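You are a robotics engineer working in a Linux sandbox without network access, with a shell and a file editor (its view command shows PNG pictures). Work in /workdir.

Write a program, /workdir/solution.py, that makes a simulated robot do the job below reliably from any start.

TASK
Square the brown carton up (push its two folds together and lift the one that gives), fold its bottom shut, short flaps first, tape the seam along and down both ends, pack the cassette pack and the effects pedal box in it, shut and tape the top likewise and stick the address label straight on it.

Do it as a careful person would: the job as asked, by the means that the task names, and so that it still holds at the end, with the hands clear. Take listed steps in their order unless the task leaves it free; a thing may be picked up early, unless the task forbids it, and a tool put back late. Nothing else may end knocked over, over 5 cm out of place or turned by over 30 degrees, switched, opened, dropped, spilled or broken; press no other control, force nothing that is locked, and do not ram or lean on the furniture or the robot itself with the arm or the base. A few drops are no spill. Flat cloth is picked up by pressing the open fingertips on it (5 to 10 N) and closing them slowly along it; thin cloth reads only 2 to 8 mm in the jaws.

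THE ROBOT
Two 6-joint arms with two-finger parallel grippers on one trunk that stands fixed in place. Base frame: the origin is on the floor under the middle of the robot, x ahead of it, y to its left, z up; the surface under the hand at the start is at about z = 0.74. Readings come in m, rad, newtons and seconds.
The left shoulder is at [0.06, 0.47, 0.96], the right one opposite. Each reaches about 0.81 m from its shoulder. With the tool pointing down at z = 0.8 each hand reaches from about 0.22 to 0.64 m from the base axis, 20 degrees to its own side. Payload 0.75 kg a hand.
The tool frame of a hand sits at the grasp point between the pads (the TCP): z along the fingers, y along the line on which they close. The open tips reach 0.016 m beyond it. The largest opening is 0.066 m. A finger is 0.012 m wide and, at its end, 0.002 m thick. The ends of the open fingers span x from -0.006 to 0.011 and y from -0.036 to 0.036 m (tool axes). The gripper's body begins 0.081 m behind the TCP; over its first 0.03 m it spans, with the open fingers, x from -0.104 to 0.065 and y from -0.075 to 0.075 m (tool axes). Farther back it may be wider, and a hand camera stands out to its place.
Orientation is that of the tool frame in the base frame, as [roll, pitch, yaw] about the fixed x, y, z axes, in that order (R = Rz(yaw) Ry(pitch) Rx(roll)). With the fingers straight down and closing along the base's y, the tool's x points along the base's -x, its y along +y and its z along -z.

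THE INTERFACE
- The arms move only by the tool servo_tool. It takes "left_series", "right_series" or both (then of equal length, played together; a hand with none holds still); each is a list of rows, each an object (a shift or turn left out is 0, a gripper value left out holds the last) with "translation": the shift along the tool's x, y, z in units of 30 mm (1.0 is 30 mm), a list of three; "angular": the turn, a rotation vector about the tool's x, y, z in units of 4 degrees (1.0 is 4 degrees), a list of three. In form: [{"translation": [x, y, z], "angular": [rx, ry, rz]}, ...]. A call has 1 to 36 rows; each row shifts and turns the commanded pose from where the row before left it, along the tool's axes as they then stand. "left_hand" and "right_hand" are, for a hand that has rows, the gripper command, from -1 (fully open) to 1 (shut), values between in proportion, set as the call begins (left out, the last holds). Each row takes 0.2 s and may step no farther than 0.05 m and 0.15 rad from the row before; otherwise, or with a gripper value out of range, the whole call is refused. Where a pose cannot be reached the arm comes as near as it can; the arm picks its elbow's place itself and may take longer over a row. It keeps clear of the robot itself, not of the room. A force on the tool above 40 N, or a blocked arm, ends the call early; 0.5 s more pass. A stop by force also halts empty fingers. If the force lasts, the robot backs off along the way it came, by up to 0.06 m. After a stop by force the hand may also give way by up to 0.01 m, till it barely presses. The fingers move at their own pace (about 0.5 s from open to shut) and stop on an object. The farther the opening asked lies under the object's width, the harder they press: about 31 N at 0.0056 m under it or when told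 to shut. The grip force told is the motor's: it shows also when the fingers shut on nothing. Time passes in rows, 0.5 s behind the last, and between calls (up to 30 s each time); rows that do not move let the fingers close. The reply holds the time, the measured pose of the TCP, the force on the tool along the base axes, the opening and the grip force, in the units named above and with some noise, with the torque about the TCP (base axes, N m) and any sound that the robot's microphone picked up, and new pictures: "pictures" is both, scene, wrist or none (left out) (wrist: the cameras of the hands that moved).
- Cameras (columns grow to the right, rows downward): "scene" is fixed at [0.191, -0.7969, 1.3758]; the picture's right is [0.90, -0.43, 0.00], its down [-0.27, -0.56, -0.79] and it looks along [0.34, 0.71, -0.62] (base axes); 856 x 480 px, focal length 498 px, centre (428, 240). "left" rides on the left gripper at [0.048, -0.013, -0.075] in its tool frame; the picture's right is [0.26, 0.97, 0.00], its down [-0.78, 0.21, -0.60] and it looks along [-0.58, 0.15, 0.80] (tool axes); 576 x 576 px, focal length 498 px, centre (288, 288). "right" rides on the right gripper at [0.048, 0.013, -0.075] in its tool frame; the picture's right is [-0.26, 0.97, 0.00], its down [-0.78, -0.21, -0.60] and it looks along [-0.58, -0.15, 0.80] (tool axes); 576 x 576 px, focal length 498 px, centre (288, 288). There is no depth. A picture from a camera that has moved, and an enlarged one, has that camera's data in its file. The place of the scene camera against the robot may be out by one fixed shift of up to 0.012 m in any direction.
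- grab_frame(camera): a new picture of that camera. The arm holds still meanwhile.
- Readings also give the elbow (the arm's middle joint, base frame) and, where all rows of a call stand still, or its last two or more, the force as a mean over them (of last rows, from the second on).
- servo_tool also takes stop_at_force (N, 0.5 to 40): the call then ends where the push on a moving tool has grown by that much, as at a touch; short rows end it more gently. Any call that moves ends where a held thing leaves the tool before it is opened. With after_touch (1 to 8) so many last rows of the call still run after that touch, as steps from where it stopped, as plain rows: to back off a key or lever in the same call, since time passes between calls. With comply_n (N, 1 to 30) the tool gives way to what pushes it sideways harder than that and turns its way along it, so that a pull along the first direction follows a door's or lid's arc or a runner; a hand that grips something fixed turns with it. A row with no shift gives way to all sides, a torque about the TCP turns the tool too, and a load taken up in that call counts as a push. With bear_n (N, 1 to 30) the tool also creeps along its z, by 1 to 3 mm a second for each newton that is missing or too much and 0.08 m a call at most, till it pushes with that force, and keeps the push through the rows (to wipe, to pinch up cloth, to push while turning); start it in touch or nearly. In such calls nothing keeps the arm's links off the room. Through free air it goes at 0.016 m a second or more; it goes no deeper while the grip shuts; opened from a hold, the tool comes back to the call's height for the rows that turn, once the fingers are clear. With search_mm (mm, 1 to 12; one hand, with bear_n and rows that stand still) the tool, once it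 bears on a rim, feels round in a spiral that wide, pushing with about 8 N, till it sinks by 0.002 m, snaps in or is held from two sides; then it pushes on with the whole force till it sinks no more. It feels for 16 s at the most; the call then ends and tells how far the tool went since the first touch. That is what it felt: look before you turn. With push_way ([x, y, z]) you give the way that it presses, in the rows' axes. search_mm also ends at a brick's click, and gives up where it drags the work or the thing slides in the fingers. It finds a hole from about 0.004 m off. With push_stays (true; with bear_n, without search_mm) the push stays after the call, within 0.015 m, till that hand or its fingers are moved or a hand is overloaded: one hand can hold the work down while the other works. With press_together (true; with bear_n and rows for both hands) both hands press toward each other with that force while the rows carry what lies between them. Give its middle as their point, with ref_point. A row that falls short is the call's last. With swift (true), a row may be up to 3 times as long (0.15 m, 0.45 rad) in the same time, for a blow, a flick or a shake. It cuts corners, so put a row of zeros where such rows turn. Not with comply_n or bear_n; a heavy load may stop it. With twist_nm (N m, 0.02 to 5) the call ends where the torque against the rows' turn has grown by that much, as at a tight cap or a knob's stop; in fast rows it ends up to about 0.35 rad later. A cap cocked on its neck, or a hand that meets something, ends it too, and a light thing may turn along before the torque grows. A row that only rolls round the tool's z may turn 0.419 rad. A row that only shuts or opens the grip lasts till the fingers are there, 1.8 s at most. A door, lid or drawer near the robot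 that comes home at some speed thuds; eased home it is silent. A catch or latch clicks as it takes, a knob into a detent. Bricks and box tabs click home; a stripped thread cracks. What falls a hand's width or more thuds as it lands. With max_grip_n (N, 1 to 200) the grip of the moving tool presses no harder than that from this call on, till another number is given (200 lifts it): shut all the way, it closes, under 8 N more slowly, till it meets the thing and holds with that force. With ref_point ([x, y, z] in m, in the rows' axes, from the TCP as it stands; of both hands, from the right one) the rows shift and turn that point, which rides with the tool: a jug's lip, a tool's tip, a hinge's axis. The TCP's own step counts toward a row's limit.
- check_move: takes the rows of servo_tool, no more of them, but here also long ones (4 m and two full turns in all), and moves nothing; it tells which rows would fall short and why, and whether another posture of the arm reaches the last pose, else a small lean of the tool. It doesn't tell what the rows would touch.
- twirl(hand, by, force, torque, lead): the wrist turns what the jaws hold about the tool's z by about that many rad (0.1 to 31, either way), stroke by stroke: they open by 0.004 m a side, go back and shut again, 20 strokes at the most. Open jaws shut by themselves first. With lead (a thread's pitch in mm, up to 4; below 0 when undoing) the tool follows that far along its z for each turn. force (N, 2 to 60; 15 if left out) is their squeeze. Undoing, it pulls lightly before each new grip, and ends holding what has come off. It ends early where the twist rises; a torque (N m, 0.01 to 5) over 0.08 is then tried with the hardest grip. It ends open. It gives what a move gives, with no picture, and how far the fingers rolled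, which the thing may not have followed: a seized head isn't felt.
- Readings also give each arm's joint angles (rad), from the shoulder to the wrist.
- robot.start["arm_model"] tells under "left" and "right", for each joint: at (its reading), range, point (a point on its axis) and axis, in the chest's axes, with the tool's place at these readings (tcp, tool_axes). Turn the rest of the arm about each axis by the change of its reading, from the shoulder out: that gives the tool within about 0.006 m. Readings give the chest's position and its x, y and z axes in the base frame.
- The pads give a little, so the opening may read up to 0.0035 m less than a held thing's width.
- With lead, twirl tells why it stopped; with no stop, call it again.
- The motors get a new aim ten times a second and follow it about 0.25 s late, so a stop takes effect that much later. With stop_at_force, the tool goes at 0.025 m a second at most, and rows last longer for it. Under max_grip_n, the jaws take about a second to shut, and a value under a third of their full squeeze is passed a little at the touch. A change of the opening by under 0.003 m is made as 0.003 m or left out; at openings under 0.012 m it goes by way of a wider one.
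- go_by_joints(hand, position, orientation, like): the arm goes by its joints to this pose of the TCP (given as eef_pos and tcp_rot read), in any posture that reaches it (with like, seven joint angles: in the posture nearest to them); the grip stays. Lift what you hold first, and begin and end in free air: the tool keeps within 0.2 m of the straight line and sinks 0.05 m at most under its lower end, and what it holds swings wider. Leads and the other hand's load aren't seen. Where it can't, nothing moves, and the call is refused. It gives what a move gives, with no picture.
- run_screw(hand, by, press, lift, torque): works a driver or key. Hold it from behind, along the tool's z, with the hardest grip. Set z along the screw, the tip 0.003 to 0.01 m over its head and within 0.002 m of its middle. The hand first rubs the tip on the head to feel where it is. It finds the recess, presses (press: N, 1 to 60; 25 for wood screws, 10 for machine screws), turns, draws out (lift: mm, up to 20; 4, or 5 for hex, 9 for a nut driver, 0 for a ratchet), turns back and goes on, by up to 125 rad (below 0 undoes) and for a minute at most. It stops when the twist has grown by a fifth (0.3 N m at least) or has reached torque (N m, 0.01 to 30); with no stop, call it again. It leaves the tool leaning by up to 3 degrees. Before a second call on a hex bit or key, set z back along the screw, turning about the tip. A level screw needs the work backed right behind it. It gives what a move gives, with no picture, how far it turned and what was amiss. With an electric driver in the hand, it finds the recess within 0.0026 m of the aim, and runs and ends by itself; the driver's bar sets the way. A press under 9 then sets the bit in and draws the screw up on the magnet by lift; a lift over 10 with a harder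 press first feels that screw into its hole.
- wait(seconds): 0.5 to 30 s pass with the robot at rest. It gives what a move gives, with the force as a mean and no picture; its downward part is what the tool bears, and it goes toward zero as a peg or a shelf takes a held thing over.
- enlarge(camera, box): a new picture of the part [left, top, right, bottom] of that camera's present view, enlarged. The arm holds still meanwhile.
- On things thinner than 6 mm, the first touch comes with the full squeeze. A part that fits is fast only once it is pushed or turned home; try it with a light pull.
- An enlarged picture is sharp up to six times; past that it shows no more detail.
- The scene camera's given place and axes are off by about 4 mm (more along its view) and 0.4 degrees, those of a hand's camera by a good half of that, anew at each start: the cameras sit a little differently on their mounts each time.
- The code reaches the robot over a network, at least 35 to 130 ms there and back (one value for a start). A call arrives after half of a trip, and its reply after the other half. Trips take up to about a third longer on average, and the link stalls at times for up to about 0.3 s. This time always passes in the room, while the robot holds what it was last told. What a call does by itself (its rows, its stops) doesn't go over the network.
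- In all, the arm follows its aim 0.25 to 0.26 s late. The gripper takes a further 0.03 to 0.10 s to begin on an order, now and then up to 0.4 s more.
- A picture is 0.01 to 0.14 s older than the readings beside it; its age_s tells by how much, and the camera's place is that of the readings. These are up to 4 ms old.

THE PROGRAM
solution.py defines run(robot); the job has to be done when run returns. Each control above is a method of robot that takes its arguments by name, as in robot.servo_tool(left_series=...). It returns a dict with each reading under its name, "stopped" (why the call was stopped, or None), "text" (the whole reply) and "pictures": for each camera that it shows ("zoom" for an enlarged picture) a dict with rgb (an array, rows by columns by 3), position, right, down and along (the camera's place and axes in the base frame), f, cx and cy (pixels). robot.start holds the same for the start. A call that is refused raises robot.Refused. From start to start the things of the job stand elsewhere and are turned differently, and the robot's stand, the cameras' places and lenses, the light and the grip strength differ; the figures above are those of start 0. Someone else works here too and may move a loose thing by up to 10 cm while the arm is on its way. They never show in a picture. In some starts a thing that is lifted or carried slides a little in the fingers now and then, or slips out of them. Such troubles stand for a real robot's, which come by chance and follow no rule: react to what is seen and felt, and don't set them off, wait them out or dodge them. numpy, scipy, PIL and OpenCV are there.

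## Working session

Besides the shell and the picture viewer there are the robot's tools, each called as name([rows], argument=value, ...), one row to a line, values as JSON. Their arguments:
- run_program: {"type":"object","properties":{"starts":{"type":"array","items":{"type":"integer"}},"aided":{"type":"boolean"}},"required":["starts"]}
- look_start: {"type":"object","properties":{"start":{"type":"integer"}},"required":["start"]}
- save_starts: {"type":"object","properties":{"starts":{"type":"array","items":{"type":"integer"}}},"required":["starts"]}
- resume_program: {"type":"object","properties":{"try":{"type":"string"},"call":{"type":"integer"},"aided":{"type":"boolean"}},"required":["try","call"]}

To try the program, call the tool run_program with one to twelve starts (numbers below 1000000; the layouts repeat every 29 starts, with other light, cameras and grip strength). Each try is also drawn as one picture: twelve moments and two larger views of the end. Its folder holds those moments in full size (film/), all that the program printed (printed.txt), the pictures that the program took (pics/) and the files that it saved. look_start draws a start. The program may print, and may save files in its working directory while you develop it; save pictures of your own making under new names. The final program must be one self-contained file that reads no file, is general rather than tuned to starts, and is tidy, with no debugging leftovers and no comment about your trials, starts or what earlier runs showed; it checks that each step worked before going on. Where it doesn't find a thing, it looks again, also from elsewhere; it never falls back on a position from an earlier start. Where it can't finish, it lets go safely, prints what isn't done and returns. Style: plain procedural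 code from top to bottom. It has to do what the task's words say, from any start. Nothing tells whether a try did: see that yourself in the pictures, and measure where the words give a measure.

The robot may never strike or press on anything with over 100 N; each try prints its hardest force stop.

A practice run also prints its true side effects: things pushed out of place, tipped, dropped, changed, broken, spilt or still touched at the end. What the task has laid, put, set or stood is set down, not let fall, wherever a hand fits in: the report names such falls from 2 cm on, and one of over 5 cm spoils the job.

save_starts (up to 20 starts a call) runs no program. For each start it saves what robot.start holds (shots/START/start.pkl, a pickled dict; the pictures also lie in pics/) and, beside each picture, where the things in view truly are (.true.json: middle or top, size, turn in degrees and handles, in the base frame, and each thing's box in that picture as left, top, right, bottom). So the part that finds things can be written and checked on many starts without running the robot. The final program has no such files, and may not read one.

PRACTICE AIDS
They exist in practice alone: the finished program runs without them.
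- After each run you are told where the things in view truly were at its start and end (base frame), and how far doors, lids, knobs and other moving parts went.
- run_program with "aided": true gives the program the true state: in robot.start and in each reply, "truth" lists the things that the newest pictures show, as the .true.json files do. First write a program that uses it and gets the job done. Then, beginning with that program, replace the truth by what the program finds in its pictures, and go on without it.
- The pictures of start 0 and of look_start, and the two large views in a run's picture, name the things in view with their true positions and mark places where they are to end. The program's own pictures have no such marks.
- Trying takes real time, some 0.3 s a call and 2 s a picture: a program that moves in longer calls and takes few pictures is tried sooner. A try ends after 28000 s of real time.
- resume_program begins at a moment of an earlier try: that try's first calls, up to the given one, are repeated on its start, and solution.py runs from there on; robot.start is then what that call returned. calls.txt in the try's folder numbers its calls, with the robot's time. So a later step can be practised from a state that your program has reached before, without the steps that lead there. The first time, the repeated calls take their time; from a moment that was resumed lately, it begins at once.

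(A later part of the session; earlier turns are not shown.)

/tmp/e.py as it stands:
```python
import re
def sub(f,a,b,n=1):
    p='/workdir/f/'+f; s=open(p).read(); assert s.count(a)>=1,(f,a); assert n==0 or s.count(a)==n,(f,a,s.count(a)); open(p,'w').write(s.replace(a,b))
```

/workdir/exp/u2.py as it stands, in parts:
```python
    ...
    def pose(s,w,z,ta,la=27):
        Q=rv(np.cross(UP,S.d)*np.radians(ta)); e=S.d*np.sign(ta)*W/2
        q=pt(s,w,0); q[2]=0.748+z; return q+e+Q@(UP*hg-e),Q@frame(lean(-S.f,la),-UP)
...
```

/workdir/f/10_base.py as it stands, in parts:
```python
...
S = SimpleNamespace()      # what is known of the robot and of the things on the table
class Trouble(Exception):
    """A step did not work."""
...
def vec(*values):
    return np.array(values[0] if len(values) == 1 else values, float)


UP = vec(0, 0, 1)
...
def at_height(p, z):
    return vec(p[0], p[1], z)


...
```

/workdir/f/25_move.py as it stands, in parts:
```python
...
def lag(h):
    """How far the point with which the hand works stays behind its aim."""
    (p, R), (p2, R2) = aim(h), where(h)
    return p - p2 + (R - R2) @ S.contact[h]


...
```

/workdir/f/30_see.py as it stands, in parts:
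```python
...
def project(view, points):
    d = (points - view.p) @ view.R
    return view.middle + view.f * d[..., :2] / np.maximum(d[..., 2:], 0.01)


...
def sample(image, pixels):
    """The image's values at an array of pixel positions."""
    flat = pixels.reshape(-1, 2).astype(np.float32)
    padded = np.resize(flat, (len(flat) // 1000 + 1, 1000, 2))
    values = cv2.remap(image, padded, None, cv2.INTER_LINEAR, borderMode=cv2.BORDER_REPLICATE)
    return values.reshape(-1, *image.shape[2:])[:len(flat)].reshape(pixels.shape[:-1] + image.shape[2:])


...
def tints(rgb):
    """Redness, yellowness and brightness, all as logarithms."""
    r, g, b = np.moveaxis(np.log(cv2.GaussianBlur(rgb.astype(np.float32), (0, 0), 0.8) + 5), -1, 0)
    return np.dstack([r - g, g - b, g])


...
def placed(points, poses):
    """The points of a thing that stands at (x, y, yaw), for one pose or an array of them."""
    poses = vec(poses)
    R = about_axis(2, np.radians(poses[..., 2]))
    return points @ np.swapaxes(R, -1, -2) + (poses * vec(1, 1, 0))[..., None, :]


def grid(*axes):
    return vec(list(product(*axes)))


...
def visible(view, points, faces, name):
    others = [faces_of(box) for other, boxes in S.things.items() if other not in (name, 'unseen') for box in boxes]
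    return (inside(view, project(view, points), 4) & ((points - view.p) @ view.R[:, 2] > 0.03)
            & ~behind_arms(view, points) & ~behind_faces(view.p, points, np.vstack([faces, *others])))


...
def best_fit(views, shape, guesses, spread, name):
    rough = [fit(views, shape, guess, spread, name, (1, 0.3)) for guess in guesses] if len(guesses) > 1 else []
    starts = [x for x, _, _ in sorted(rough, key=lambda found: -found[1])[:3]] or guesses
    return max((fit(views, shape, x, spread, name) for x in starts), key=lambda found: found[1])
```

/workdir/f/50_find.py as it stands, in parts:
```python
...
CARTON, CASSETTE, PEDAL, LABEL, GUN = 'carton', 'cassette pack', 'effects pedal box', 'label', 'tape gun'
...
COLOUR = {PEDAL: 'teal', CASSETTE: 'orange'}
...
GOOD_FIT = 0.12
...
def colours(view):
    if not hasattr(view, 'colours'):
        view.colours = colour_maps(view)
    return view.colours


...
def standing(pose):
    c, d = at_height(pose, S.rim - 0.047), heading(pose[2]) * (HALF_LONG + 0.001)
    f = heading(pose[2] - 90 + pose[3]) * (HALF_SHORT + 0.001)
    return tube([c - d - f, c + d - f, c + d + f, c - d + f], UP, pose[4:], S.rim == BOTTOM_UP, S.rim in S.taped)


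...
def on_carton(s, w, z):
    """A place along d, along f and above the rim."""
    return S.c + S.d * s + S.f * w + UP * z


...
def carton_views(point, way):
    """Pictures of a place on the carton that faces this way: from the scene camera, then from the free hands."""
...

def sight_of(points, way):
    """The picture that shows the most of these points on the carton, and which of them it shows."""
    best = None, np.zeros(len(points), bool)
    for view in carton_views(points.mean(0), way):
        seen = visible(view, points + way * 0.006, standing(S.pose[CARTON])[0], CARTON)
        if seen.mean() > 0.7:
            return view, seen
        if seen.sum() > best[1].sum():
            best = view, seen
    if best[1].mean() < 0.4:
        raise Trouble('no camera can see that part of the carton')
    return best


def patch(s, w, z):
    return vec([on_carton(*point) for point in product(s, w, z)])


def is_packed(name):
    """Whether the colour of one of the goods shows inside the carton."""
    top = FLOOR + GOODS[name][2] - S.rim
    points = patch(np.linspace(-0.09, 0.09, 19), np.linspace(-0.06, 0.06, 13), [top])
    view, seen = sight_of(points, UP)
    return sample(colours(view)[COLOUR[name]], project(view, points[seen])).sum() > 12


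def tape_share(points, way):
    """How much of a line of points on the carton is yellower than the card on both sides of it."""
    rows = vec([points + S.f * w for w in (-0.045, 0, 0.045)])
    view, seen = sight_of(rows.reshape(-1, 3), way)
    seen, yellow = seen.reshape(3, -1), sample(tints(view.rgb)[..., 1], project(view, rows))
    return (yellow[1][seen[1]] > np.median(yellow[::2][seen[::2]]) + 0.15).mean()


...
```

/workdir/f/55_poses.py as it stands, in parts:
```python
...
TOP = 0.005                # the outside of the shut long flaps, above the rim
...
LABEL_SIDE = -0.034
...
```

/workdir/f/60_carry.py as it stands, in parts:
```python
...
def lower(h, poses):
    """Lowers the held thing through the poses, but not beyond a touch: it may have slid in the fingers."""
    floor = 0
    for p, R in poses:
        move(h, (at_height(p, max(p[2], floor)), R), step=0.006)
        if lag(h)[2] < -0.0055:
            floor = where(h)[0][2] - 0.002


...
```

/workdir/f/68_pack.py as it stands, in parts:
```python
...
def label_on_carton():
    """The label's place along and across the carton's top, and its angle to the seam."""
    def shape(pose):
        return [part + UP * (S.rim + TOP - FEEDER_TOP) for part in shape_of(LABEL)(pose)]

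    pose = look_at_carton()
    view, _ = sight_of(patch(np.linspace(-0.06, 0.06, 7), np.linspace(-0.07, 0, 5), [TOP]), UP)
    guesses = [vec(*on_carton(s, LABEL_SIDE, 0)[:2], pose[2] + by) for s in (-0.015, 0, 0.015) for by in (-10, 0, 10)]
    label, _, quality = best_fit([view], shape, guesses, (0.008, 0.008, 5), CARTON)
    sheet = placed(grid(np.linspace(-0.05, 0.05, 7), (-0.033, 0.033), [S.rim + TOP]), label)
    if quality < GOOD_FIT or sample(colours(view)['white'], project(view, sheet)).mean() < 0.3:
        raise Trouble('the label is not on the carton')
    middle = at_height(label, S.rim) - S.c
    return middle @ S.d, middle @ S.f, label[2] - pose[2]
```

```bash
cd /workdir; cat > /tmp/fix.py <<'E'
exec(open('/workdir/tools/e.py').read())
sub('50_find.py','''def sight_of(points, way):
    """The picture that shows the most of these points on the carton, and which of them it shows."""
    best = None, np.zeros(len(points), bool)
    for view in carton_views(points.mean(0), way):
        seen = visible(view, points + way * 0.006, standing(S.pose[CARTON])[0], CARTON)
        if seen.mean() > 0.7:
            return view, seen
        if seen.sum() > best[1].sum():
            best = view, seen
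    if best[1].mean() < 0.4:
        raise Trouble('no camera can see that part of the carton')
    return best
''','''def sights_of(points, way):
    """The pictures that show most of these points on the carton, each with the points that it shows."""
    best = None, np.zeros(len(points), bool)
    for view in carton_views(points.mean(0), way):
        seen = visible(view, points + way * 0.006, standing(S.pose[CARTON])[0], CARTON)
        if seen.sum() > best[1].sum():
            best = view, seen
        if seen.mean() > 0.7:
            yield view, seen
    if best[1].mean() < 0.4:
        raise Trouble('no camera can see that part of the carton')
    if best[1].mean() <= 0.7:
        yield best
''')
sub('50_find.py','''    view, seen = sight_of(points, UP)
    return sample(colours(view)[COLOUR[name]], project(view, points[seen])).sum() > 12
''','''    return any(sample(colours(view)[COLOUR[name]], project(view, points[seen])).sum() > 12
               for view, seen in sights_of(points, UP))
''')
sub('50_find.py','''    """How much of a line of points on the carton is yellower than the card on both sides of it."""
    rows = vec([points + S.f * w for w in (-0.045, 0, 0.045)])
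    view, seen = sight_of(rows.reshape(-1, 3), way)
    seen, yellow = seen.reshape(3, -1), sample(tints(view.rgb)[..., 1], project(view, rows))
    return (yellow[1][seen[1]] > np.median(yellow[::2][seen[::2]]) + 0.15).mean()
''','''    """How much of a line of points on the carton is yellower than the card beside it. Sheen may hide some of it."""
    rows, share = vec([points + S.f * w for w in (-0.045, 0, 0.045)]), 0
    for view, seen in sights_of(rows.reshape(-1, 3), way):
        seen, yellow = seen.reshape(3, -1), sample(tints(view.rgb)[..., 1], project(view, rows))
        share = max(share, (yellow[1][seen[1]] > np.median(yellow[::2][seen[::2]]) + 0.15).mean())
        if share > 0.7:
            break
    return share
''')
sub('68_pack.py','''    view, _ = sight_of(patch(np.linspace(-0.06, 0.06, 7), np.linspace(-0.07, 0, 5), [TOP]), UP)
    guesses = [vec(*on_carton(s, LABEL_SIDE, 0)[:2], pose[2] + by) for s in (-0.015, 0, 0.015) for by in (-10, 0, 10)]
    label, _, quality = best_fit([view], shape, guesses, (0.008, 0.008, 5), CARTON)
    sheet = placed(grid(np.linspace(-0.05, 0.05, 7), (-0.033, 0.033), [S.rim + TOP]), label)
    if quality < GOOD_FIT or sample(colours(view)['white'], project(view, sheet)).mean() < 0.3:
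        raise Trouble('the label is not on the carton')
    middle = at_height(label, S.rim) - S.c
    return middle @ S.d, middle @ S.f, label[2] - pose[2]
''','''    guesses = [vec(*on_carton(s, LABEL_SIDE, 0)[:2], pose[2] + by) for s in (-0.015, 0, 0.015) for by in (-10, 0, 10)]
    for view, _ in sights_of(patch(np.linspace(-0.06, 0.06, 7), np.linspace(-0.07, 0, 5), [TOP]), UP):
        label, _, quality = best_fit([view], shape, guesses, (0.008, 0.008, 5), CARTON)
        sheet = placed(grid(np.linspace(-0.05, 0.05, 7), (-0.033, 0.033), [S.rim + TOP]), label)
        if quality > GOOD_FIT and sample(colours(view)['white'], project(view, sheet)).mean() > 0.3:
            middle = at_height(label, S.rim) - S.c
            return middle @ S.d, middle @ S.f, label[2] - pose[2]
    raise Trouble('the label is not on the carton')
''')
sub('60_carry.py','''        if lag(h)[2] < -0.0055:
            floor''','''        if lag(h)[2] < -0.0055 or S.reply[h + '_contact_force'][2] > 10:
            floor''')
E
python3 /tmp/fix.py; grep -n "sight_of" f/* x/* tools/* ; cat f/20_arm.py f/30_see.py
```

```text
# ---------------------------------------------------------------- the arms

HANDS = LEFT, RIGHT = 'left', 'right'
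OTHER = {LEFT: RIGHT, RIGHT: LEFT}
SIDE = {LEFT: -1.0, RIGHT: 1.0}
SHOULDER = {LEFT: vec(0.06, 0.47, 0.96), RIGHT: vec(0.06, -0.47, 0.96)}
UPPER_ARM, CRANK, FOREARM, HAND = 0.30585, 0.1959, 0.3, 0.1997
LOWEST = vec(-2.2, -1.815, 0.30, -3.05, -1.83, -3.05)
HIGHEST = vec(2.2, 1.22, 3.0, 3.05, 2.199, 3.05)
TIP = 0.016                # the fingertips lie this far beyond the TCP
WIDE = 0.066
DOWN = frame(-UP, vec(-1, 0, 0))
TRUNK = [block(np.zeros(3), np.eye(3), (-0.3, -0.6, 0), (0.167, 0.6, 0.841)),
         block(np.zeros(3), np.eye(3), (-0.3, -0.6, 0), (0.06, 0.6, 0.9))]


def about_axis(axis, angle):
    i, j = (axis + 1) % 3, (axis + 2) % 3
    R = np.zeros(np.shape(angle) + (3, 3))
    R[..., axis, axis] = 1
    R[..., i, i] = R[..., j, j] = np.cos(angle)
    R[..., j, i], R[..., i, j] = np.sin(angle), -np.sin(angle)
    return R


def links(h, q):
    """TCP, tool axes, elbow and wrist for one posture or for an array of them."""
    q = np.moveaxis(q, -1, 0)
    base = about_axis(2, q[0])
    elbow = SHOULDER[h] + (base @ about_axis(1, q[1] + CRANK))[..., 2] * UPPER_ARM
    fore = base @ about_axis(1, q[1] + q[2])
    wrist = elbow + fore[..., 2] * FOREARM
    R = fore @ about_axis(2, q[3]) @ about_axis(1, q[4]) @ about_axis(2, q[5])
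    return wrist + R[..., 2] * HAND, R, elbow, wrist


def tool_pose(h, q):
    return links(h, q)[:2]


def postures(h, p, R):
    """The two postures (wrist bent either way) that give a pose, if it is in reach."""
    d = p - R[:, 2] * HAND - SHOULDER[h]
    far = norm(d)
    if not 0.05 < far < UPPER_ARM + FOREARM:
        return []
    q0, slope = np.arctan2(d[1], d[0]), np.arctan2(norm(d[:2]), d[2])
    q1 = slope - np.arccos((UPPER_ARM ** 2 + far ** 2 - FOREARM ** 2) / (2 * UPPER_ARM * far)) - CRANK
    q2 = slope + np.arccos((FOREARM ** 2 + far ** 2 - UPPER_ARM ** 2) / (2 * FOREARM * far)) - q1
    M = (about_axis(2, q0) @ about_axis(1, q1 + q2)).T @ R
    q3, q4, q5 = np.arctan2(M[1, 2], M[0, 2]), np.arccos(np.clip(M[2, 2], -1, 1)), np.arctan2(M[2, 1], -M[2, 0])
    return [vec(q0, q1, q2, q3, q4, q5), wrap(vec(q0, q1, q2, q3 + np.pi, -q4, q5 + np.pi), 2 * np.pi)]


def slack(h, q):
    """How far the joints stay from their limits."""
    q = q - S.offset[h]
    return np.minimum(q - LOWEST, HIGHEST - q).min()


def follow(h, q, poses):
    """The postures that lead on from q through the poses, or None if the arm cannot follow."""
    out = []
    for pose in poses:
        options = postures(h, *pose[:2])
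        if not options:
            return None
        step = min((wrap(option - q, 2 * np.pi) for option in options), key=lambda d: np.abs(d).sum())
        q = q + step
        if slack(h, q) < 0.02:
            return None
        out.append(q)
    return vec(out)


def jacobian(h, q):
    p, R, elbow, wrist = links(h, q)
    base = about_axis(2, q[0])
    fore = base @ about_axis(1, q[1] + q[2])
    axes = vec(UP, base[:, 1], base[:, 1], fore[:, 2], (fore @ about_axis(2, q[3]))[:, 1], R[:, 2])
    through = vec(SHOULDER[h], SHOULDER[h], elbow, wrist, wrist, wrist)
    return np.hstack([np.cross(axes, p - through), axes]).T


def torques(h, q, force, point):
    """Joint torques for a force (base axes) that the tool exerts at a point (tool axes)."""
    return jacobian(h, q).T @ np.r_[force, np.cross(tool_pose(h, q)[1] @ point, force)]


# ---------------------------------------------------------------- keeping clear

def arm_balls(h, q, width, carried=True):
    """Centres and radii of balls that fill the arm and what it holds, for an array of postures."""
    finger = vec([0.002, 0.002, 0.011, 0.005], [0.006, 0.003, -0.003, 0.006], [-0.003, 0.003, -0.003, 0.006],
                 [0.009, 0.006, -0.02, 0.008], [-0.008, 0.006, -0.02, 0.008], [0.013, 0.009, -0.04, 0.011],
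                 [-0.013, 0.009, -0.04, 0.011], [0.015, 0.012, -0.062, 0.014], [-0.015, 0.012, -0.062, 0.014])
    finger = finger + vec(0, width / 2, 0, 0)
    body = [[x, y, -0.095, 0.02] for x in (-0.009, 0.009) for y in (-0.06, -0.03, 0, 0.03, 0.06)]
    body += [[0.052, 0.013 * SIDE[h], -0.083, 0.02], [-0.08, 0, -0.112, 0.032], [-0.045, 0, -0.13, 0.018],
             [0, 0, -0.135, 0.038], [0, 0, -0.17, 0.038], [0, 0, -0.2, 0.038]]
    local = np.vstack([finger, finger * vec(1, -1, 1, 1), body, S.carried[h] if carried else np.zeros((0, 4))])
    p, R, elbow, wrist = links(h, q)
    t = np.linspace(0.15, 1, 7)[:, None]
    centres = np.concatenate([p[:, None] + local[:, :3] @ np.swapaxes(R, 1, 2),
                              wrist[:, None] + t * (elbow - wrist)[:, None],
                              elbow[:, None] + t[:4] * (SHOULDER[h] - elbow)[:, None]], 1)
    return centres, np.r_[local[:, 3], [0.038] * 7, [0.045] * 4]


def clearance(h, q, skip=(), width=None, carried=True):
    """For each posture, the least distance from the arm to everything that is not skipped."""
    centres, radii = arm_balls(h, np.atleast_2d(q), S.width[h] if width is None else width, carried)
    gaps = [box_distance(centres, box) for name, boxes in S.things.items() if name not in skip for box in boxes]
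    gaps += [box_distance(centres, box) for box in TRUNK if 'trunk' not in skip]
    if 'table' not in skip:
        gaps.append(centres[..., 2] - TABLE)
    if 'arm' not in skip:
        others, other_radii = arm_balls(OTHER[h], S.q[OTHER[h]][None], S.width[OTHER[h]])
        square = (centres ** 2).sum(-1)[..., None] + (others[0] ** 2).sum(-1) - 2 * centres @ others[0].T
        gaps.append((np.sqrt(np.maximum(square, 0)) - other_radii).min(-1))
    return (np.min(gaps, 0) - radii).min(1)


def route(h, goal):
    """Postures by which the arm gets to the goal without touching anything, or None."""
    start = S.q[h]
    ends = [(q, min(S.gap, clearance(h, q)[0] - 0.003)) for q in (start, goal)]

    def free(a, b):
        line = np.linspace(a, b, 2 + int(np.abs(b - a).max() / 0.04))
        need = np.min([np.minimum(S.gap, gap + 0.06 * np.abs(line - q).max(1)) for q, gap in ends], 0)
        return (clearance(h, line) >= need).all()

    def raised(q):
        p, R = tool_pose(h, q)
        higher = [follow(h, q, [(p + UP * z - R[:, 2] * back, R)]) for z in (0.05, 0.12, 0.2) for back in (0, 0.05)]
        higher = [x[0] for x in higher if x is not None] + [q - vec(0, a, 0, 0, 0, 0) for a in (0.2, 0.4, 0.7)]
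        return [q] + [x for x in higher if slack(h, x) > 0.05 and free(q, x)]

    if free(start, goal):
        return [goal]
    outs, ins = raised(start), raised(goal)
    ways = [[a, b] for a in outs for b in ins]
    for _ in range(400):
        a, b = outs[S.rng.integers(len(outs))], ins[S.rng.integers(len(ins))]
        via = a + (b - a) * S.rng.uniform(0, 1, 6) + S.rng.normal(0, 0.3, 6) - vec(0, 0.2, 0, 0, 0, 0)
        if slack(h, via) > 0.05:
            ways.append([a, via, b])
    weight = vec(3, 3, 2, 1, 1, 0.5)
    for way in sorted(ways, key=lambda w: norm(np.diff([start, *w, goal], axis=0) * weight).sum() + len(w)):
        if all(free(a, b) for a, b in zip(way, way[1:])):
            return [q for q in way if q is not start and q is not goal] + [goal]
    return None


# ---------------------------------------------------------------- seeing

SCENE = 'scene'


def mount(h):
    """Where a hand's camera sits, in tool axes."""
    s = SIDE[h]
    return vec(0.048, 0.013 * s, -0.075), frame(vec(-0.579, -0.153 * s, 0.801), vec(-0.255 * s, 0.967, 0))


def view_of(picture, camera):
    """A picture with its camera's pose as the robot reports it."""
    R = frame(vec(picture['along']), vec(picture['right']))
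    return SimpleNamespace(rgb=picture['rgb'], camera=camera, p=vec(picture['position']), R=R, f=picture['f'],
                           middle=vec(picture['cx'], picture['cy']) - 0.5,
                           q={h: S.q[h] - S.offset[h] for h in HANDS}, width=dict(S.width))


def true_pose(view, offset, errors):
    """The camera's real pose, given the joint offsets and the errors of the cameras' mounts."""
    error = errors[view.camera]
    p, R = view.p + view.R @ error[:3], view.R @ rot(error[3:])
    if view.camera == SCENE:
        return p, R
    q = view.q[view.camera]
    (a, b), (Ra, Rb) = tool_pose(view.camera, vec(q, q + offset[view.camera]))
    return b + Rb @ Ra.T @ (p - a), Rb @ Ra.T @ R


def corrected(view):
    p, R = true_pose(view, S.offset, S.camera_error)
    return SimpleNamespace(**{**vars(view), 'p': p, 'R': R})


def raw_view(camera):
    return view_of(S.robot.grab_frame(camera=camera)['pictures'][camera], camera)


def picture(camera):
    return corrected(raw_view(camera))


def raw_close_up(point, radius):
    """An enlarged scene picture that shows a ball of this radius."""
    scene = corrected(S.scene)
    size = vec(scene.rgb.shape[1::-1])
    half = np.minimum(size / size[1] * radius * scene.f / ((point - scene.p) @ scene.R[:, 2]), size / 2)
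    middle = np.clip(project(scene, point), half, size - half)
    box = [int(round(x)) for x in np.r_[middle - half, middle + half]]
    return view_of(S.robot.enlarge(camera=SCENE, box=box)['pictures']['zoom'], SCENE)


def close_up(point, radius):
    return corrected(raw_close_up(point, radius))


def project(view, points):
    d = (points - view.p) @ view.R
    return view.middle + view.f * d[..., :2] / np.maximum(d[..., 2:], 0.01)


def inside(view, pixels, margin=2):
    return ((pixels > margin) & (pixels < vec(view.rgb.shape[1::-1]) - margin - 1)).all(-1)


def sample(image, pixels):
    """The image's values at an array of pixel positions."""
    flat = pixels.reshape(-1, 2).astype(np.float32)
    padded = np.resize(flat, (len(flat) // 1000 + 1, 1000, 2))
    values = cv2.remap(image, padded, None, cv2.INTER_LINEAR, borderMode=cv2.BORDER_REPLICATE)
    return values.reshape(-1, *image.shape[2:])[:len(flat)].reshape(pixels.shape[:-1] + image.shape[2:])


def behind_balls(eye, points, centres, radii):
    """Which points are hidden from the eye by the balls."""
    rays, centres = unit(points - eye), centres - eye
    along = rays @ centres.T
    return (((centres ** 2).sum(-1) - along ** 2 < radii ** 2) & (along > 0)
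            & (along < norm(points - eye)[:, None])).any(1)


def behind_arms(view, points):
    hidden = np.zeros(len(points), bool)
    for h in HANDS:
        centres, radii = arm_balls(h, (view.q[h] + S.offset[h])[None], view.width[h], carried=False)
        apart = norm(centres[0] - view.p) > radii + 0.012
        hidden |= behind_balls(view.p, points, centres[0][apart], radii[apart] * 1.1 + 0.002)
    return hidden


def looking(h, eye, target, roll):
    """The tool pose that puts the hand's camera at the eye, turned toward the target."""
    along = unit(target - eye)
    p, R = mount(h)
    R = frame(along, turn(along, roll) @ np.cross(along, vec(0.6, 0.1, 0.8))) @ R.T
    return eye - R @ p, R


def tints(rgb):
    """Redness, yellowness and brightness, all as logarithms."""
    r, g, b = np.moveaxis(np.log(cv2.GaussianBlur(rgb.astype(np.float32), (0, 0), 0.8) + 5), -1, 0)
    return np.dstack([r - g, g - b, g])


def table_tint(views):
    points = grid(np.arange(0.35, 0.65, 0.01), np.arange(-0.65, 0.25, 0.01), [TABLE])
    pixels = [project(view, points) for view in views]
    values = np.vstack([sample(tints(view.rgb), at)[inside(view, at)] for view, at in zip(views, pixels)])
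    return np.median(values[values[:, 1] > np.percentile(values[:, 1], 85) - 0.15], 0)


def ramp(x, zero, one):
    return np.clip((x - zero) / (one - zero), 0, 1)


def placed(points, poses):
    """The points of a thing that stands at (x, y, yaw), for one pose or an array of them."""
    poses = vec(poses)
    R = about_axis(2, np.radians(poses[..., 2]))
    return points @ np.swapaxes(R, -1, -2) + (poses * vec(1, 1, 0))[..., None, :]


def grid(*axes):
    return vec(list(product(*axes)))


def match(view, marks, poses):
    """For each pose (x, y, yaw), how well a thing's marks (map, points, weight) agree with a picture."""
    pixels = [project(view, placed(points, poses)) for _, points, _ in marks]
    return sum(weight * (sample(values, at) * inside(view, at)).mean(-1)
               for (values, _, weight), at in zip(marks, pixels))


def scan(view, marks, low, high, allowed=lambda poses: True):
    """The pose in a range that matches best, and its score."""
    count = int(np.clip(np.prod((vec(high) - low) / vec(0.016, 0.016, 12)), 3000, 90000))
    poses, spread = S.rng.uniform(low, high, (count, 3)), vec(0.012, 0.012, 8)
    for _ in range(6):
        scores = np.concatenate([match(view, marks, poses[k:k + 5000]) for k in range(0, len(poses), 5000)])
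        scores = scores * allowed(poses)
        best = poses[np.argsort(-scores)[:100]]
        poses = np.vstack([best, np.clip(np.repeat(best, 25, 0) + S.rng.normal(0, spread, (2500, 3)), low, high)])
        spread = spread * 0.6
    return best[0], scores.max()


# ---------------------------------------------------------------- fitting shapes to edges
# A shape is a function from a list of numbers to (faces, lines): the parallelograms that
# can hide something, and the lines along which the picture should show an edge.

def face(corner, a, b):
    return vec(corner, corner + a, corner + a + b, corner + b)


def faces_of(box):
    middle, R, half = box
    e = 2 * (R * half).T
    low = middle - e.sum(0) / 2
    return vec([face(low + k * e[i], e[i - 1], e[i - 2]) for i in range(3) for k in (0, 1)])


def outline(loops):
    return np.stack([loops, np.roll(loops, -1, -2)], -2).reshape(-1, 2, 3)


def behind_faces(eye, points, faces):
    a, b = faces[:, 1] - faces[:, 0], faces[:, 3] - faces[:, 0]
    local = np.linalg.inv(np.stack([a, b, unit(np.cross(a, b))], -1))
    start = np.einsum('fij,fj->fi', local, eye - faces[:, 0])
    end = np.einsum('fij,nfj->nfi', local, points[:, None] - faces[:, 0])
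    crosses = (start[:, 2] * end[..., 2] < 0) & (np.abs(end[..., 2]) > 0.001)
    share = start[:, 2] / np.where(crosses, start[:, 2] - end[..., 2], 1)
    hit = start[:, :2] + share[..., None] * (end - start)[..., :2]
    return (crosses & (np.abs(hit - 0.5) < 0.495).all(-1)).any(1)


def visible(view, points, faces, name):
    others = [faces_of(box) for other, boxes in S.things.items() if other not in (name, 'unseen') for box in boxes]
    return (inside(view, project(view, points), 4) & ((points - view.p) @ view.R[:, 2] > 0.03)
            & ~behind_arms(view, points) & ~behind_faces(view.p, points, np.vstack([faces, *others])))


def cut_up(shape, x):
    """A function that gives the ends of the shape's lines, cut into short pieces."""
    lines = shape(x)[1]
    single = np.unique(np.round(lines.mean(1) * 2000 + 0.123), axis=0, return_index=True)[1]
    counts = np.maximum(np.round(norm(lines[single, 1] - lines[single, 0]) / 0.014), 1).astype(int)
    index = np.repeat(single, counts)
    shares = np.vstack([(np.arange(n)[:, None] + vec(0, 1)) / n for n in counts])[..., None]
    return lambda y: (lambda ends: ends[:, :1] + shares * (ends[:, 1:] - ends[:, :1]))(shape(y)[1][index])


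def edge_profiles(view, ends, reach):
    """How much of an edge the picture shows at each pixel across each piece, from 0 to 1."""
    if not hasattr(view, 'levels'):
        view.levels = np.log(cv2.GaussianBlur(view.rgb.astype('f4'), (0, 0), 0.7) + 10)
    a, b = np.moveaxis(project(view, ends), 1, 0)
    normals = unit((b - a)[:, ::-1] * vec(1, -1) + 1e-9)
    along = a[:, None] + np.linspace(0.05, 0.95, 8)[:, None] * (b - a)[:, None]
    across = np.arange(-reach - 1, reach + 2)[:, None] * normals[:, None]
    levels = sample(view.levels, along[:, None] + across[:, :, None]).mean(2)
    steps = levels[:, 2:] - levels[:, :-2]
    steps = norm(steps) + 2 * norm(steps - steps.mean(-1, keepdims=True))
    apart = (a + b)[:, None] / 2 - (a + b) / 2
    beside = (np.abs((apart * normals).sum(-1)) < 3.5) & (np.abs(normals @ normals.T) > 0.95)
    shared = (beside * np.maximum(1 - norm(apart) / (norm(b - a) + 1), 0)).sum(0)
    return steps / (steps + 0.12), normals, np.minimum(norm(b - a) / 8, 1) / shared


def fit(views, shape, guess, spread, name, rounds=(1, 0.5, 0.2, 0.08)):
    """The numbers near the guess with which the shape's lines lie best on the pictures' edges.

    Also gives the score of the fit, in all and for each visible piece of line.
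    """
    guess, spread = vec(guess), vec(spread)
    x, pieces = guess, cut_up(shape, guess)
    for scale in rounds:
        ends = pieces(x)
        moved = vec([pieces(x + step).mean(1) for step in np.diag(spread * 0.01)])
        tables, slopes, length = [], [], 0
        for view in views:
            seen = visible(view, ends.mean(1), shape(x)[0], name)
            if seen.any():
                profiles, normals, weights = edge_profiles(view, ends[seen], 60)
                shifts = project(view, moved[:, seen]) - project(view, ends[seen].mean(1))
                slopes.append((shifts * normals).sum(-1) * 100)
                profiles = profiles - cv2.blur(profiles, (25, 1))
                slop = max(0.0008, 0.004 * scale) * view.f / norm(ends.mean((0, 1)) - view.p)
                tables.append(weights[:, None] * cv2.GaussianBlur(
                    cv2.dilate(profiles, np.ones((1, 1 + 2 * int(slop)))), (0, 0), max(0.7, slop / 2), sigmaY=0.01))
                length += weights.sum()
        if length < 8:
            return guess, 0, 0
        table, slope = np.vstack(tables), np.hstack(slopes)
        table[:, [0, -1]] = 0
        steps = S.rng.normal(0, scale, (1500, len(x))) * S.rng.uniform(0, 1.3, (1500, 1))
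        for k in range(6):
            columns = np.clip(np.round(steps @ slope) + 60, 0, 120).astype(int)
            scores = table[np.arange(len(table)), columns].sum(1)
            order = np.argsort(0.25 * (((x - guess) / spread + steps) ** 2).sum(1) - scores)[:20]
            best, score = steps[order], scores[order[0]]
            change = S.rng.normal(0, scale * 0.5 * 0.65 ** k, (500, len(x))) * (S.rng.random((500, len(x))) < 0.6)
            steps = np.vstack([best, np.repeat(best, 25, 0) + change])
        x = x + best[0] * spread
    return x, score - 0.06 * length, score / length


def best_fit(views, shape, guesses, spread, name):
    rough = [fit(views, shape, guess, spread, name, (1, 0.3)) for guess in guesses] if len(guesses) > 1 else []
    starts = [x for x, _, _ in sorted(rough, key=lambda found: -found[1])[:3]] or guesses
    return max((fit(views, shape, x, spread, name) for x in starts), key=lambda found: found[1])
```

```bash
cd /workdir; cat f/40_cal.py f/55_poses.py; grep -h "label \[" runs/12[0-7]_*/log.txt | head -40
```

```text
# ---------------------------------------------------------------- calibration on the leaflet

LEAFLET_WIDTH, LEAFLET_HEIGHT, LEAFLET_SLOPE = 0.42, 0.3, 60


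def leaflet_axes(pose):
    """The middle of the leaflet's foot and its axes: across, up the sheet and out of it."""
    back = heading(pose[2])
    across, up = np.cross(back, UP), back * cos(LEAFLET_SLOPE) + UP * sin(LEAFLET_SLOPE)
    return at_height(pose, TABLE), np.column_stack([across, up, np.cross(across, up)])


def find_leaflet(view):
    t = tints(view.rgb) - table_tint([view])
    white = (ramp(t[..., 1], -0.12, -0.22) * ramp(t[..., 2], -0.3, 0.1) - ramp(t[..., 1], -0.15, -0.05)).astype('f4')
    R, edge = leaflet_axes(vec(0, 0, 0))[1], LEAFLET_WIDTH / 2
    across, up = np.linspace(-edge + 0.02, edge - 0.02, 12), [0.02, 0.05, 0.08]
    marks = []
    for gap, sign in product((0.005, 0.02), (1, -1)):
        part = np.vstack([grid(across, [sign * gap], [0]), grid([sign * gap - edge, edge - sign * gap], up, [0])])
        marks.append((white, part @ R.T + UP * TABLE, sign / 4))
    pose, score = scan(view, marks, (0.5, -0.5, -35), (1.0, 0.2, 35))
    if score < 0.35:
        raise Trouble('the leaflet was not found')
    return pose


def note_leaflet(pose):
    foot, R = leaflet_axes(pose)
    edge, level = LEAFLET_WIDTH / 2, turn(UP, pose[2])
    S.things['leaflet'] = [block(foot, R, (-edge, 0, -0.03), (edge, LEAFLET_HEIGHT + 0.01, 0.003)),
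                           block(foot, level, (0.13, -edge, 0), (0.2, edge, 0.26))]


def leaflet_views(h, pose, count):
    """Pictures of the leaflet from postures that differ in every joint."""
    foot, R = leaflet_axes(pose)
    options = []
    for _ in range(1500):
        eye = S.rng.uniform((0.25, -0.45, 0.9), (0.58, 0.35, 1.2))
        target = foot + R @ S.rng.uniform((-0.08, 0.07, 0), (0.08, 0.18, 0))
        if 0.2 < norm(target - eye) < 0.55 and unit(eye - target) @ R[:, 2] > 0.55:
            options += [q for q in postures(h, *looking(h, eye, target, S.rng.uniform(0, 360)))
                        if slack(h, q) > 0.15 and abs(q[4]) > 0.15]
    options = vec(options)
    options = options[clearance(h, options) > S.gap]
    scaled = options / options.std(0) * vec(1.5, 1.5, 1.5, 1, 1, 0.7)
    chosen = [0]
    while len(chosen) < count:
        chosen.append(norm(scaled[:, None] - scaled[chosen]).min(1).argmax())
    views, left = [], list(options[chosen])
    while left:
        q = left.pop(np.argmin([norm(q - S.q[h]) for q in left]))
        if route(h, q) is not None:
            travel(h, q)
            pause(0.6)
            views.append(raw_view(h))
    return views


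def leaflet_features(view, pose):
    """Features of the leaflet as seen square on: places on the sheet, rays and descriptors."""
    foot, R = leaflet_axes(pose)
    across, up = np.meshgrid(np.arange(-0.25, 0.25, 0.0007), np.arange(-0.04, 0.34, 0.0007))
    sheet = foot + across[..., None] * R[:, 0] + up[..., None] * R[:, 1]
    pixels = project(view, sheet)
    grey = sample(cv2.cvtColor(view.rgb, cv2.COLOR_RGB2GRAY), pixels)
    grey = cv2.createCLAHE(2.0, (4, 4)).apply(grey)
    keys, descriptors = cv2.SIFT_create(1200).detectAndCompute(grey, inside(view, pixels, 8).astype(np.uint8))
    spots = vec([key.pt for key in keys]).reshape(-1, 2)
    rays = (sample(pixels.astype('f4'), spots) - view.middle) / view.f if keys else spots
    return spots * 0.0007, np.column_stack([rays, np.ones(len(rays))]), descriptors


def matching_rays(a, b):
    if min(len(a[0]), len(b[0])) < 20:
        return None
    pairs = [(m.queryIdx, m.trainIdx) for m, n in cv2.BFMatcher().knnMatch(a[2], b[2], 2)
             if m.distance < 0.75 * n.distance and norm(a[0][m.queryIdx] - b[0][m.trainIdx]) < 0.15]
    if len(pairs) < 15:
        return None
    i, j = np.transpose(pairs)
    good = cv2.findHomography(a[0][i], b[0][j], cv2.RANSAC, 0.0012)[1][:, 0] > 0
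    if good.sum() < max(14, 0.35 * len(pairs)):
        return None
    keep = S.rng.permutation(np.flatnonzero(good))[:40]
    return a[1][i[keep]], b[1][j[keep]]


def solve_calibration(views, pose):
    """Finds the joint offsets and camera errors with which all pictures of the leaflet agree."""
    features = [leaflet_features(view, pose) for view in views]
    links_found = [(i, j, matching_rays(features[i], features[j])) for i, j in combinations(range(len(views)), 2)]
    links_found = [link for link in links_found if link[2] is not None]
    for camera, need in ((LEFT, 8), (RIGHT, 8), (SCENE, 1)):
        if len({k for link in links_found for k in link[:2] if views[k].camera == camera}) < need:
            raise Trouble(f'the {camera} camera saw too little of the leaflet')
    first, second = (np.concatenate([[link[k]] * len(link[2][0]) for link in links_found]) for k in (0, 1))
    rays_first, rays_second = (np.vstack([link[2][k] for link in links_found]) for k in (0, 1))
    foot, axes = leaflet_axes(pose)
    usual = np.r_[[0.04] * 12, ([0.003] * 3 + [0.004] * 3) * 2, [0.01] * 3, [0.007] * 3, 0.1, 0.1, 0.03]

    def unpack(x):
        x = x * usual
        return {LEFT: x[:6], RIGHT: x[6:12]}, {LEFT: x[12:18], RIGHT: x[18:24], SCENE: x[24:30]}, x[30:]

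    def misses(x):
        offset, errors, (a, b, out) = unpack(x)
        p, R = (vec(part) for part in zip(*(true_pose(view, offset, errors) for view in views)))
        normal = axes @ vec(a, b, 1)
        rays = np.einsum('nij,nj->ni', R[first], rays_first)
        points = p[first] + rays * (((foot - p[first]) @ normal + out) / (rays @ normal))[:, None]
        d = np.einsum('nij,ni->nj', R[second], points - p[second])
        return (d[:, :2] / d[:, 2:] - rays_second[:, :2]).ravel() * 500

    x = np.zeros(len(usual))
    for scale in (30, 5, 1.5):
        weights = 0.15 / np.sqrt(1 + (misses(x) / scale) ** 2)
        x = least_squares(lambda y: np.r_[misses(y) * weights, y], x, max_nfev=8).x
    if np.median(np.abs(misses(x))) > 1.5:
        raise Trouble('the pictures of the leaflet do not agree')
    return unpack(x)[:2]


def calibrate():
    for h in HANDS:
        park(h)
    S.scene = raw_view(SCENE)
    pose = find_leaflet(S.scene)
    note_leaflet(pose)
    foot, R = leaflet_axes(pose)
    views = [S.scene, raw_close_up(foot + R[:, 1] * 0.1, 0.17)]
    for attempt in range(2):
        for h in HANDS:
            views += leaflet_views(h, pose, 12)
            park(h)
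        try:
            S.offset, S.camera_error = solve_calibration(views, pose)
            break
        except Trouble:
            if attempt:
                raise
    S.table_tint = {camera: table_tint([view for view in views if view.camera == camera]) for camera in S.camera_error}
    take_readings(S.reply)
    for h in HANDS:
        travel(h, S.rest[h])
    note_leaflet(find_leaflet(corrected(S.scene)))


def park(h):
    """Takes the arm aside, where it hides the least of the table from the scene camera."""
    if h not in S.rest:
        table = grid(np.arange(0.28, 0.8, 0.04), np.arange(-0.64, 0.34, 0.04), [TABLE + 0.04])
        options = [vec(-SIDE[h] * out, back, 1.75, 0, 1.35 - back, 0) for out in (-0.2, 0, 0.3, 0.6, 0.9)
                   for back in (-0.3, -0.1, 0.1)]

        def hides(q):
            centres, radii = arm_balls(h, q[None], WIDE)
            return behind_balls(S.scene.p, table, centres[0], radii + 0.015).sum() + 4 * abs(q[0]) + abs(q[1] + 0.1)
        S.rest[h] = min(options, key=hides)
    if norm(S.q[h] - S.rest[h]) > 0.05:
        travel(h, S.rest[h])


def wake(robot):
    vars(S).clear()
    S.robot, S.rng = robot, np.random.default_rng(0)
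    for name in 'q width goal sent force way trim bend carried load contact rest pose held gripped way_out'.split():
        setattr(S, name, {})
    S.offset = {h: np.zeros(6) for h in HANDS}
    S.camera_error = {camera: np.zeros(6) for camera in (SCENE, LEFT, RIGHT)}
    S.things = {'unseen': [block(np.zeros(3), np.eye(3), (0.2, -0.9, 0), (1.1, 0.45, 0.82))],
                'wall': [block(np.zeros(3), np.eye(3), (0.95, -2, 0), (2, 2, 2))]}
    S.gap, S.over_fold, S.taped, S.heard = 0.04, 120, set(), ''
    take_readings(robot.start)
    S.scene = view_of(robot.start['pictures'][SCENE], SCENE)
    for h in HANDS:
        take_up(h)
        aim_here(h)


# ---------------------------------------------------------------- poses of the hands at the lying carton

def pinning(pose, inward, z):
    """The left fingertips at the near edge of the lowest flap."""
    o, (u, v, _) = axes_of(pose)[0], axes_of(pose)[1].T
    side = -unit(v + 0.35 * u)
    return poised(o + u * 0.025 + v * (inward - 0.1255) + UP * z, frame(lean(side, 46), np.cross(UP, side)))


def lifting(pose, angle, radius=0.135):
    """The right hand, open round fold C, with its lower fingertip on the wall that swings up."""
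    o, (u, v, _) = axes_of(pose)[0], axes_of(pose)[1].T
    tip = o + u * LONG / 2 - v * 0.02 + radius * (u * cos(angle) + UP * sin(angle))
    return poised(tip + UP * 0.001, frame(lean(u, 50), -v), y=-0.034)


def lifting_arc(pose, start, end):
    return [lifting(pose, angle) for angle in np.linspace(start, end, 2 + int(abs(end - start) / 8))]


def sliding(start, end, stir=0.02):
    """Poses of the flat carton on its way to another one. It only turns while it slides, so it is led in circles."""
    a, b = (at_height(pose, 0) + heading(pose[2]) * SHORT / 2 for pose in (start, end))
    by = wrap(end[2] - start[2])
    loops, poses = int((abs(by) + 10) / 14) if stir else 0, []
    for t in np.linspace(0, 1, 8 + 10 * loops):
        middle = b + (a - b) * (1 - t) ** (2 + loops) + (heading(360 * loops * t) - heading(0)) * stir * min(1, 4 * t)
        yaw = start[2] + by * t
        poses.append(vec(*(middle - heading(yaw) * SHORT / 2)[:2], yaw))
    return vec(poses)


def dragging(pose, roll, z=0.0, force=0.0):
    """The right hand's open fingertips on the middle of the flat carton."""
    middle = at_height(pose, TABLE + 2 * BOARD + z) + heading(pose[2]) * SHORT / 2
    return (*poised(middle, frame(-UP, heading(pose[2] + roll))), -UP * force)


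def dragging_way(start, end, roll, stir=0.02):
    return [dragging(start, roll, 0.05), *(dragging(pose, roll, 0, 8) for pose in sliding(start, end, stir))]


def raising(pose, site):
    """The right hand pinches the upper wall of the squared carton and stands it at the site, bottom up."""
    o, (u, v, _) = axes_of(pose)[0], axes_of(pose)[1].T
    half, level = (u * cos(pose[3]) + UP * sin(pose[3])) * HALF_SHORT, frame(v, u)
    middle = o + UP * BOARD / 2 + half
    poses = [(middle + half - v * back + UP * z, turn(-u, pitch) @ level)
             for back, z, pitch in ((0.16, 0.025, 12), (0.13, 0, 6), (0.09, 0, 0), (0.058, 0, 0))]
    for t in np.r_[np.linspace(0, 1, 11), 1]:
        tilt = 90 * min(1.25 * t, 1)
        Q = turn(UP, wrap(site[2] - pose[2]) * t) @ turn(-u, tilt)
        over = middle + (at_height(site, 0) - middle) * t + heading(-120) * 0.075 * sin(180 * t)
        z = TABLE + 0.1255 * sin(tilt) + 0.0785 * cos(tilt) + 0.02 * (len(poses) < 15) + 0.025 * sin(180 * t)
        poses.append((at_height(over, z) + Q @ (half - v * 0.058), Q @ level))
    return poses


# ---------------------------------------------------------------- poses of the hands at the standing carton

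TOP = 0.005                # the outside of the shut long flaps, above the rim
FLAP_SIDE = {NEAR: -1, FAR: 1}
CREASE = [(-0.055, 0.09, 35), (-0.02, 0.062, 35), (0.005, 0.062, 35), (0.02, 0.057, 35), (0.042, 0.04, 25),
          (0.048, 0, 22), (0.05, -0.03, 22)]
POKE = [(-0.05, 0.11), (-0.02, 0.062), (0.005, 0.062), (0.025, 0.057), (0.045, 0.038), (0.055, 0.01), (0.055, -0.01)]
UNPOKE = [(0.05, 0.005), (0.03, 0.02), (-0.005, 0.04), (-0.04, 0.06)]
SWING = 78
TAPE_EXIT = [(0.15, 0.03, 55), (0.09, 0.06, 58), (-0.04, 0.1, 70)]


def astride(wall, z, flap_angle=0.0):
    """The right hand astride the near wall or end B or, higher up, astride its flap. It leans to reach high."""
    inward, slant = np.clip(z, 0, FLAP) * sin(flap_angle), 200 * max(z - 0.05, 0)
    if wall == NEAR:
        return poised(on_carton(-0.045, inward - HALF_SHORT, z), frame(-UP, S.d))
    return poised(on_carton(inward - HALF_LONG, 0.012, z), frame(lean(-S.f, slant), -S.f))


def creasing(inward, z, slant, opening=WIDE):
    """The left hand astride end A, with its inner fingertip at this place."""
    return poised(on_carton(HALF_LONG - inward, -0.037, z), frame(lean(S.d, slant), S.f), y=opening / 2)


def pinching(flap, inward, out, angle=None):
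    """The left hand on a long flap, from end A."""
    hinge = on_carton(HALF_LONG - inward, FLAP_SIDE[flap] * HALF_SHORT, BOARD)
    upright = poised(hinge + UP * out, frame(lean(S.d, 80), -UP))
    return turned(upright, hinge, -FLAP_SIDE[flap] * S.d, S.pose[CARTON][flap] if angle is None else angle)


def swinging(flap, start, end):
    return [pinching(flap, 0.03, 0.057, angle) for angle in np.linspace(start, end, 2 + int(abs(end - start) / 8))]


def poking(inward, z):
    """The right hand's shut fingertips over end B."""
    side = unit(-S.d - S.f * np.clip((0.045 - inward) * 7, 0, 0.6))
    return poised(on_carton(inward - HALF_LONG, -0.012, z), frame(lean(side, 50), -UP))


def holding(s, z):
    """The left hand with a fingertip on each long flap."""
    return poised(on_carton(s, 0, TOP + z), frame(lean(S.d, 46), -UP), x=0.008)


def steadying(out, z):
    """The left hand's shut fingertips on the far long flap, beside the tape's way."""
    side = unit(S.d + S.f)
    return poised(on_carton(0.05, 0.042, TOP + 0.001 + z) + side * out, frame(lean(side, 58), -UP))


def gun_grip(pose, z=0.0, back=0.0, cant=0.0):
    """The right hand on the gun's handle. Higher up, it may be drawn back by a share of the height."""
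    p, R = axes_of(pose, GUN_HEIGHT + z)
    return (p + R @ vec(-0.043 - back * max(z - 0.03, 0), -0.017, -0.004),
            turn(R[:, 0], cant) @ frame(lean(-R[:, 0], 40), R[:, 0]))


def with_gun(p, R, force=NO_FORCE):
    """The hand's pose that puts the gun at this place."""
    hand = R @ S.gun[1].T
    return p - hand @ S.gun[0], hand, force


def taping(s, z, rise, along=0.0, up=0.0):
    """The gun's roller at s and z over the seam, with the handle rising toward end A, and a force."""
    R = frame(-S.f, -S.d * cos(rise) - UP * sin(rise))
    return with_gun(on_carton(s, 0, TOP + z) - R @ ROLLER, R, S.d * along + UP * up)


def tape_way():
    at, r = END + ROLLER_RADIUS, ROLLER_RADIUS
    return [taping(*key) for key in ((-0.17, 0.05, 80), (-0.15, -0.02, 110), (-at, -0.055, 125), (-at, -0.01, 125),
                                     (-0.098, 0.02, 80), (0.01, r, 70), (0.098, r, 45), (at + 0.012, 0.012, 38),
                                     (at, -0.055, 25), (at, -0.055, 55), (0.148, -0.065, 55), *TAPE_EXIT)]


def clamping(h, middle, yaw, roll, gap=0.0, force=0.0):
    """The hands on the two ends: the right one is the pivot, and the left one rolls the carton."""
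    d = heading(yaw)
    if h == LEFT:
        across = turn(d, roll - 25) @ UP
        R = frame(-d * cos(6 * across[2]) - across * sin(6 * across[2]), across)
    else:
        side = unit(UP - np.cross(d, UP))
        R = frame(d * cos(33) - side * sin(33), np.cross(d, side) * -np.sign(np.cross(d, side)[2]))
    return (*poised(middle - SIDE[h] * d * (END + gap + 0.001), R, x=0.001), SIDE[h] * d * force)


def flip_keys(pose, site):
    """The middle (x, y, z), yaw, roll, gap and force of the clamp that turns the carton over."""
    here, there, yaw = pose[:2], site[:2], pose[2] + wrap(site[2] - pose[2])
    return [*((*here, 0.848, pose[2], 0, gap, force) for gap, force in ((0.03, 0), (0.012, 0), (0, 0), (0, 10))),
            (*here, 0.88, pose[2], 0, 0, 10), *((*there, 0.91, yaw, roll, 0, 10) for roll in range(0, -181, -20)),
            *((*there, 0.8105, yaw, -180, gap, force) for gap, force in ((0, 10), (0, 0), (0.02, 0)))]


def flip_poses(h, keys):
    return [clamping(h, vec(key[:3]), *key[3:]) for key in keys]


LOAD_GRIP, LOAD_LIFT = {PEDAL: 0.047, CASSETTE: 0.066}, 0.225
LOAD_WAY = {PEDAL: [(-0.055, 0.19, 19, 15), (-0.062, 0.04, 19, 15), (-0.062, 0.012, 19, 27), (-0.062, 0.001, 19, 27)],
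            CASSETTE: [(0.008, 0.19, 0, 15), (0.008, 0.03, 0, 15), (0.008, 0.006, 0, 27), (-0.003, 0.006, 0, 27),
                       (-0.003, -0.001, 0, 27)]}


def loading_grip(name, pose, z=0.0):
    """The right hand on one of the goods. It leans toward the robot, and more so high up."""
    u = heading(pose[2]) * np.sign(heading(pose[2]) @ S.f)
    return at_height(pose, TABLE + LOAD_GRIP[name] + z) + u * 0.02, frame(lean(-u, 27 + 20 * (z > 0.1)), -UP)


def loading(name, s, z, tilt, slant):
    """One of the goods over the carton's floor, tilted about a lower edge so that the hand fits in."""
    edge = at_height(on_carton(s, 0.035, 0), FLOOR + z) + S.d * np.sign(tilt) * GOODS[name][1] / 2
    level = at_height(on_carton(s, 0.035, 0), FLOOR + z + LOAD_GRIP[name]), frame(lean(-S.f, slant), -UP)
    return turned(level, edge, -S.f, tilt)


def loading_way(name):
    return [loading(name, *key) for key in LOAD_WAY[name]]


def carrying(name, pose, z, by, slant, cant=0.0):
    """A hand on the top of one of the goods, leaning along it and across it. A far lean has the camera below."""
    u = heading(pose[2] + by)
    p = at_height(pose, TABLE + GOODS[name][2] - 0.015 + shallower(cant) + z) + u * 0.045 * sin(slant) ** 2
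    return p + np.cross(u, UP) * 0.01 * sin(cant), turn(u, cant) @ frame(lean(u, slant), u * np.sign(slant - 30))


def shallower(cant):
    return 0.0005 * abs(cant)


LABEL_SIDE = -0.034
LAY = [(0.03, 0.11), (0.027, 0.07), (0.027, 0.055), (0.035, 0.035), (0.041, 0.02), (0.043, 0.01)]


def label_grip(point, along, pitch, skew):
    """The left hand on the label's free end, from where the label runs along this way."""
    R = frame(lean(-along, 90 - pitch), np.cross(UP, along))
    return poised(point, R @ turn(vec(0, 1, 0), skew))


def peeling(pose, skew):
    along = -heading(pose[2])
    end = at_height(pose, FEEDER_TOP) - along * (LABEL_LENGTH / 2 - 0.013)
    return [label_grip(end - along * back + UP * z, along, 15, skew)
            for back, z in ((0.05, 0.05), (0.03, 0), (0, 0), (0.01, 0.003), (0.03, 0.01), (0.06, 0.02), (0.11, 0.04),
                            (0.11, 0.14))]


def laying(s, z, skew):
    return label_grip(on_carton(s, LABEL_SIDE, TOP + z), -S.d, 25, skew)


def dabbing(s, z):
    """The right hand's half open fingertips on the label."""
    return poised(on_carton(s, LABEL_SIDE, TOP + z), frame(lean(-S.d, 8), -S.d))


[753]       see label [  0.633   0.133 179.938] err [-0.3 -5.4 -1.1] q0.64
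[758]       see label [  0.632   0.133 179.94 ] err [-0.6 -5.4 -1.1] q0.54
[798]        label [  0.178 -38.924  -0.779]
[731]       see label [   0.572    0.147 -179.199] err [2.1 7.  0.8] q0.66
[736]       see label [   0.571    0.147 -179.39 ] err [1.4 6.9 0.6] q0.56
[777]        label [ -3.145 -54.126   0.852]
[711]       see label [   0.626    0.096 -174.517] err [-4.6  2.9  0.5] q0.63
[716]       see label [   0.627    0.096 -174.194] err [-4.2  2.5  0.8] q0.60
[756]        label [ -1.156 -33.864   0.127]
[754]       see label [   0.514    0.136 -145.37 ] err [ 3.4 -0.5 -0.4] q0.63
[761]       see label [   0.514    0.136 -145.677] err [ 2.6 -1.1 -0.7] q0.58
[800]        label [ -1.31  -34.223  -0.034]
[739]       see label [  0.61    0.136 165.388] err [-4.9 -4.8  0.4] q0.64
[744]       see label [  0.611   0.136 165.181] err [-4.1 -4.9  0.2] q0.50
[785]        label [  1.12  -33.189   0.175]
[774]       see label [  0.576   0.316 172.449] err [2.6 9.6 0.4] q0.54
[779]       see label [  0.576   0.317 172.597] err [ 3.1 10.9  0.6] q0.45
[822]        label [  4.128 -39.413   0.589]
[732]       see label [   0.578    0.198 -166.261] err [-2.2 -0.7 -0.3] q0.65
[737]       see label [   0.577    0.198 -166.298] err [-2.5 -0.7 -0.3] q0.61
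[777]        label [  0.55  -33.261  -0.106]
[765]       see label [   0.459    0.245 -177.829] err [ 2.6 -2.2 -0.8] q0.64
[772]       see label [   0.458    0.245 -177.548] err [ 2.2 -2.2 -0.5] q0.61
[812]        label [  3.296 -34.361  -1.   ]
[721]       see label [   0.641    0.112 -166.502] err [-1.  -1.5 -0.5] q0.64
[727]       see label [   0.641    0.113 -166.531] err [-0.6 -1.4 -0.5] q0.53
[768]        label [  1.693 -36.892  -0.297]
[732]       see label [   0.574    0.078 -159.09 ] err [6.6 6.5 0.9] q0.64
[738]       see label [   0.574    0.078 -158.945] err [7.2 6.8 1.1] q0.60
[780]        label [  1.603 -26.602   0.951]
[721]       see label [   0.52     0.072 -165.842] err [2.  4.3 0.2] q0.63
[727]       see label [   0.52     0.072 -165.162] err [2.2 4.4 0.8] q0.60
[767]        label [  0.253 -53.125   0.557]
[782]       see label [   0.601    0.155 -176.723] err [ 0.1 -2.3  0.3] q0.65
[787]       see label [   0.601    0.155 -176.469] err [-0.1 -2.1  0.5] q0.60
[829]        label [  1.577 -34.471  -0.129]
[1033]       see label [  0.519   0.146 180.106] err [-0.9  5.6  0.1] q0.56
[1038]       see label [  0.519   0.144 180.691] err [-0.9  4.   0.7] q0.52
[1078]        label [ -1.634 -33.635  -0.795]
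[924]       see label [  0.519   0.144 179.811] err [-0.7  4.3 -0.2] q0.56
```

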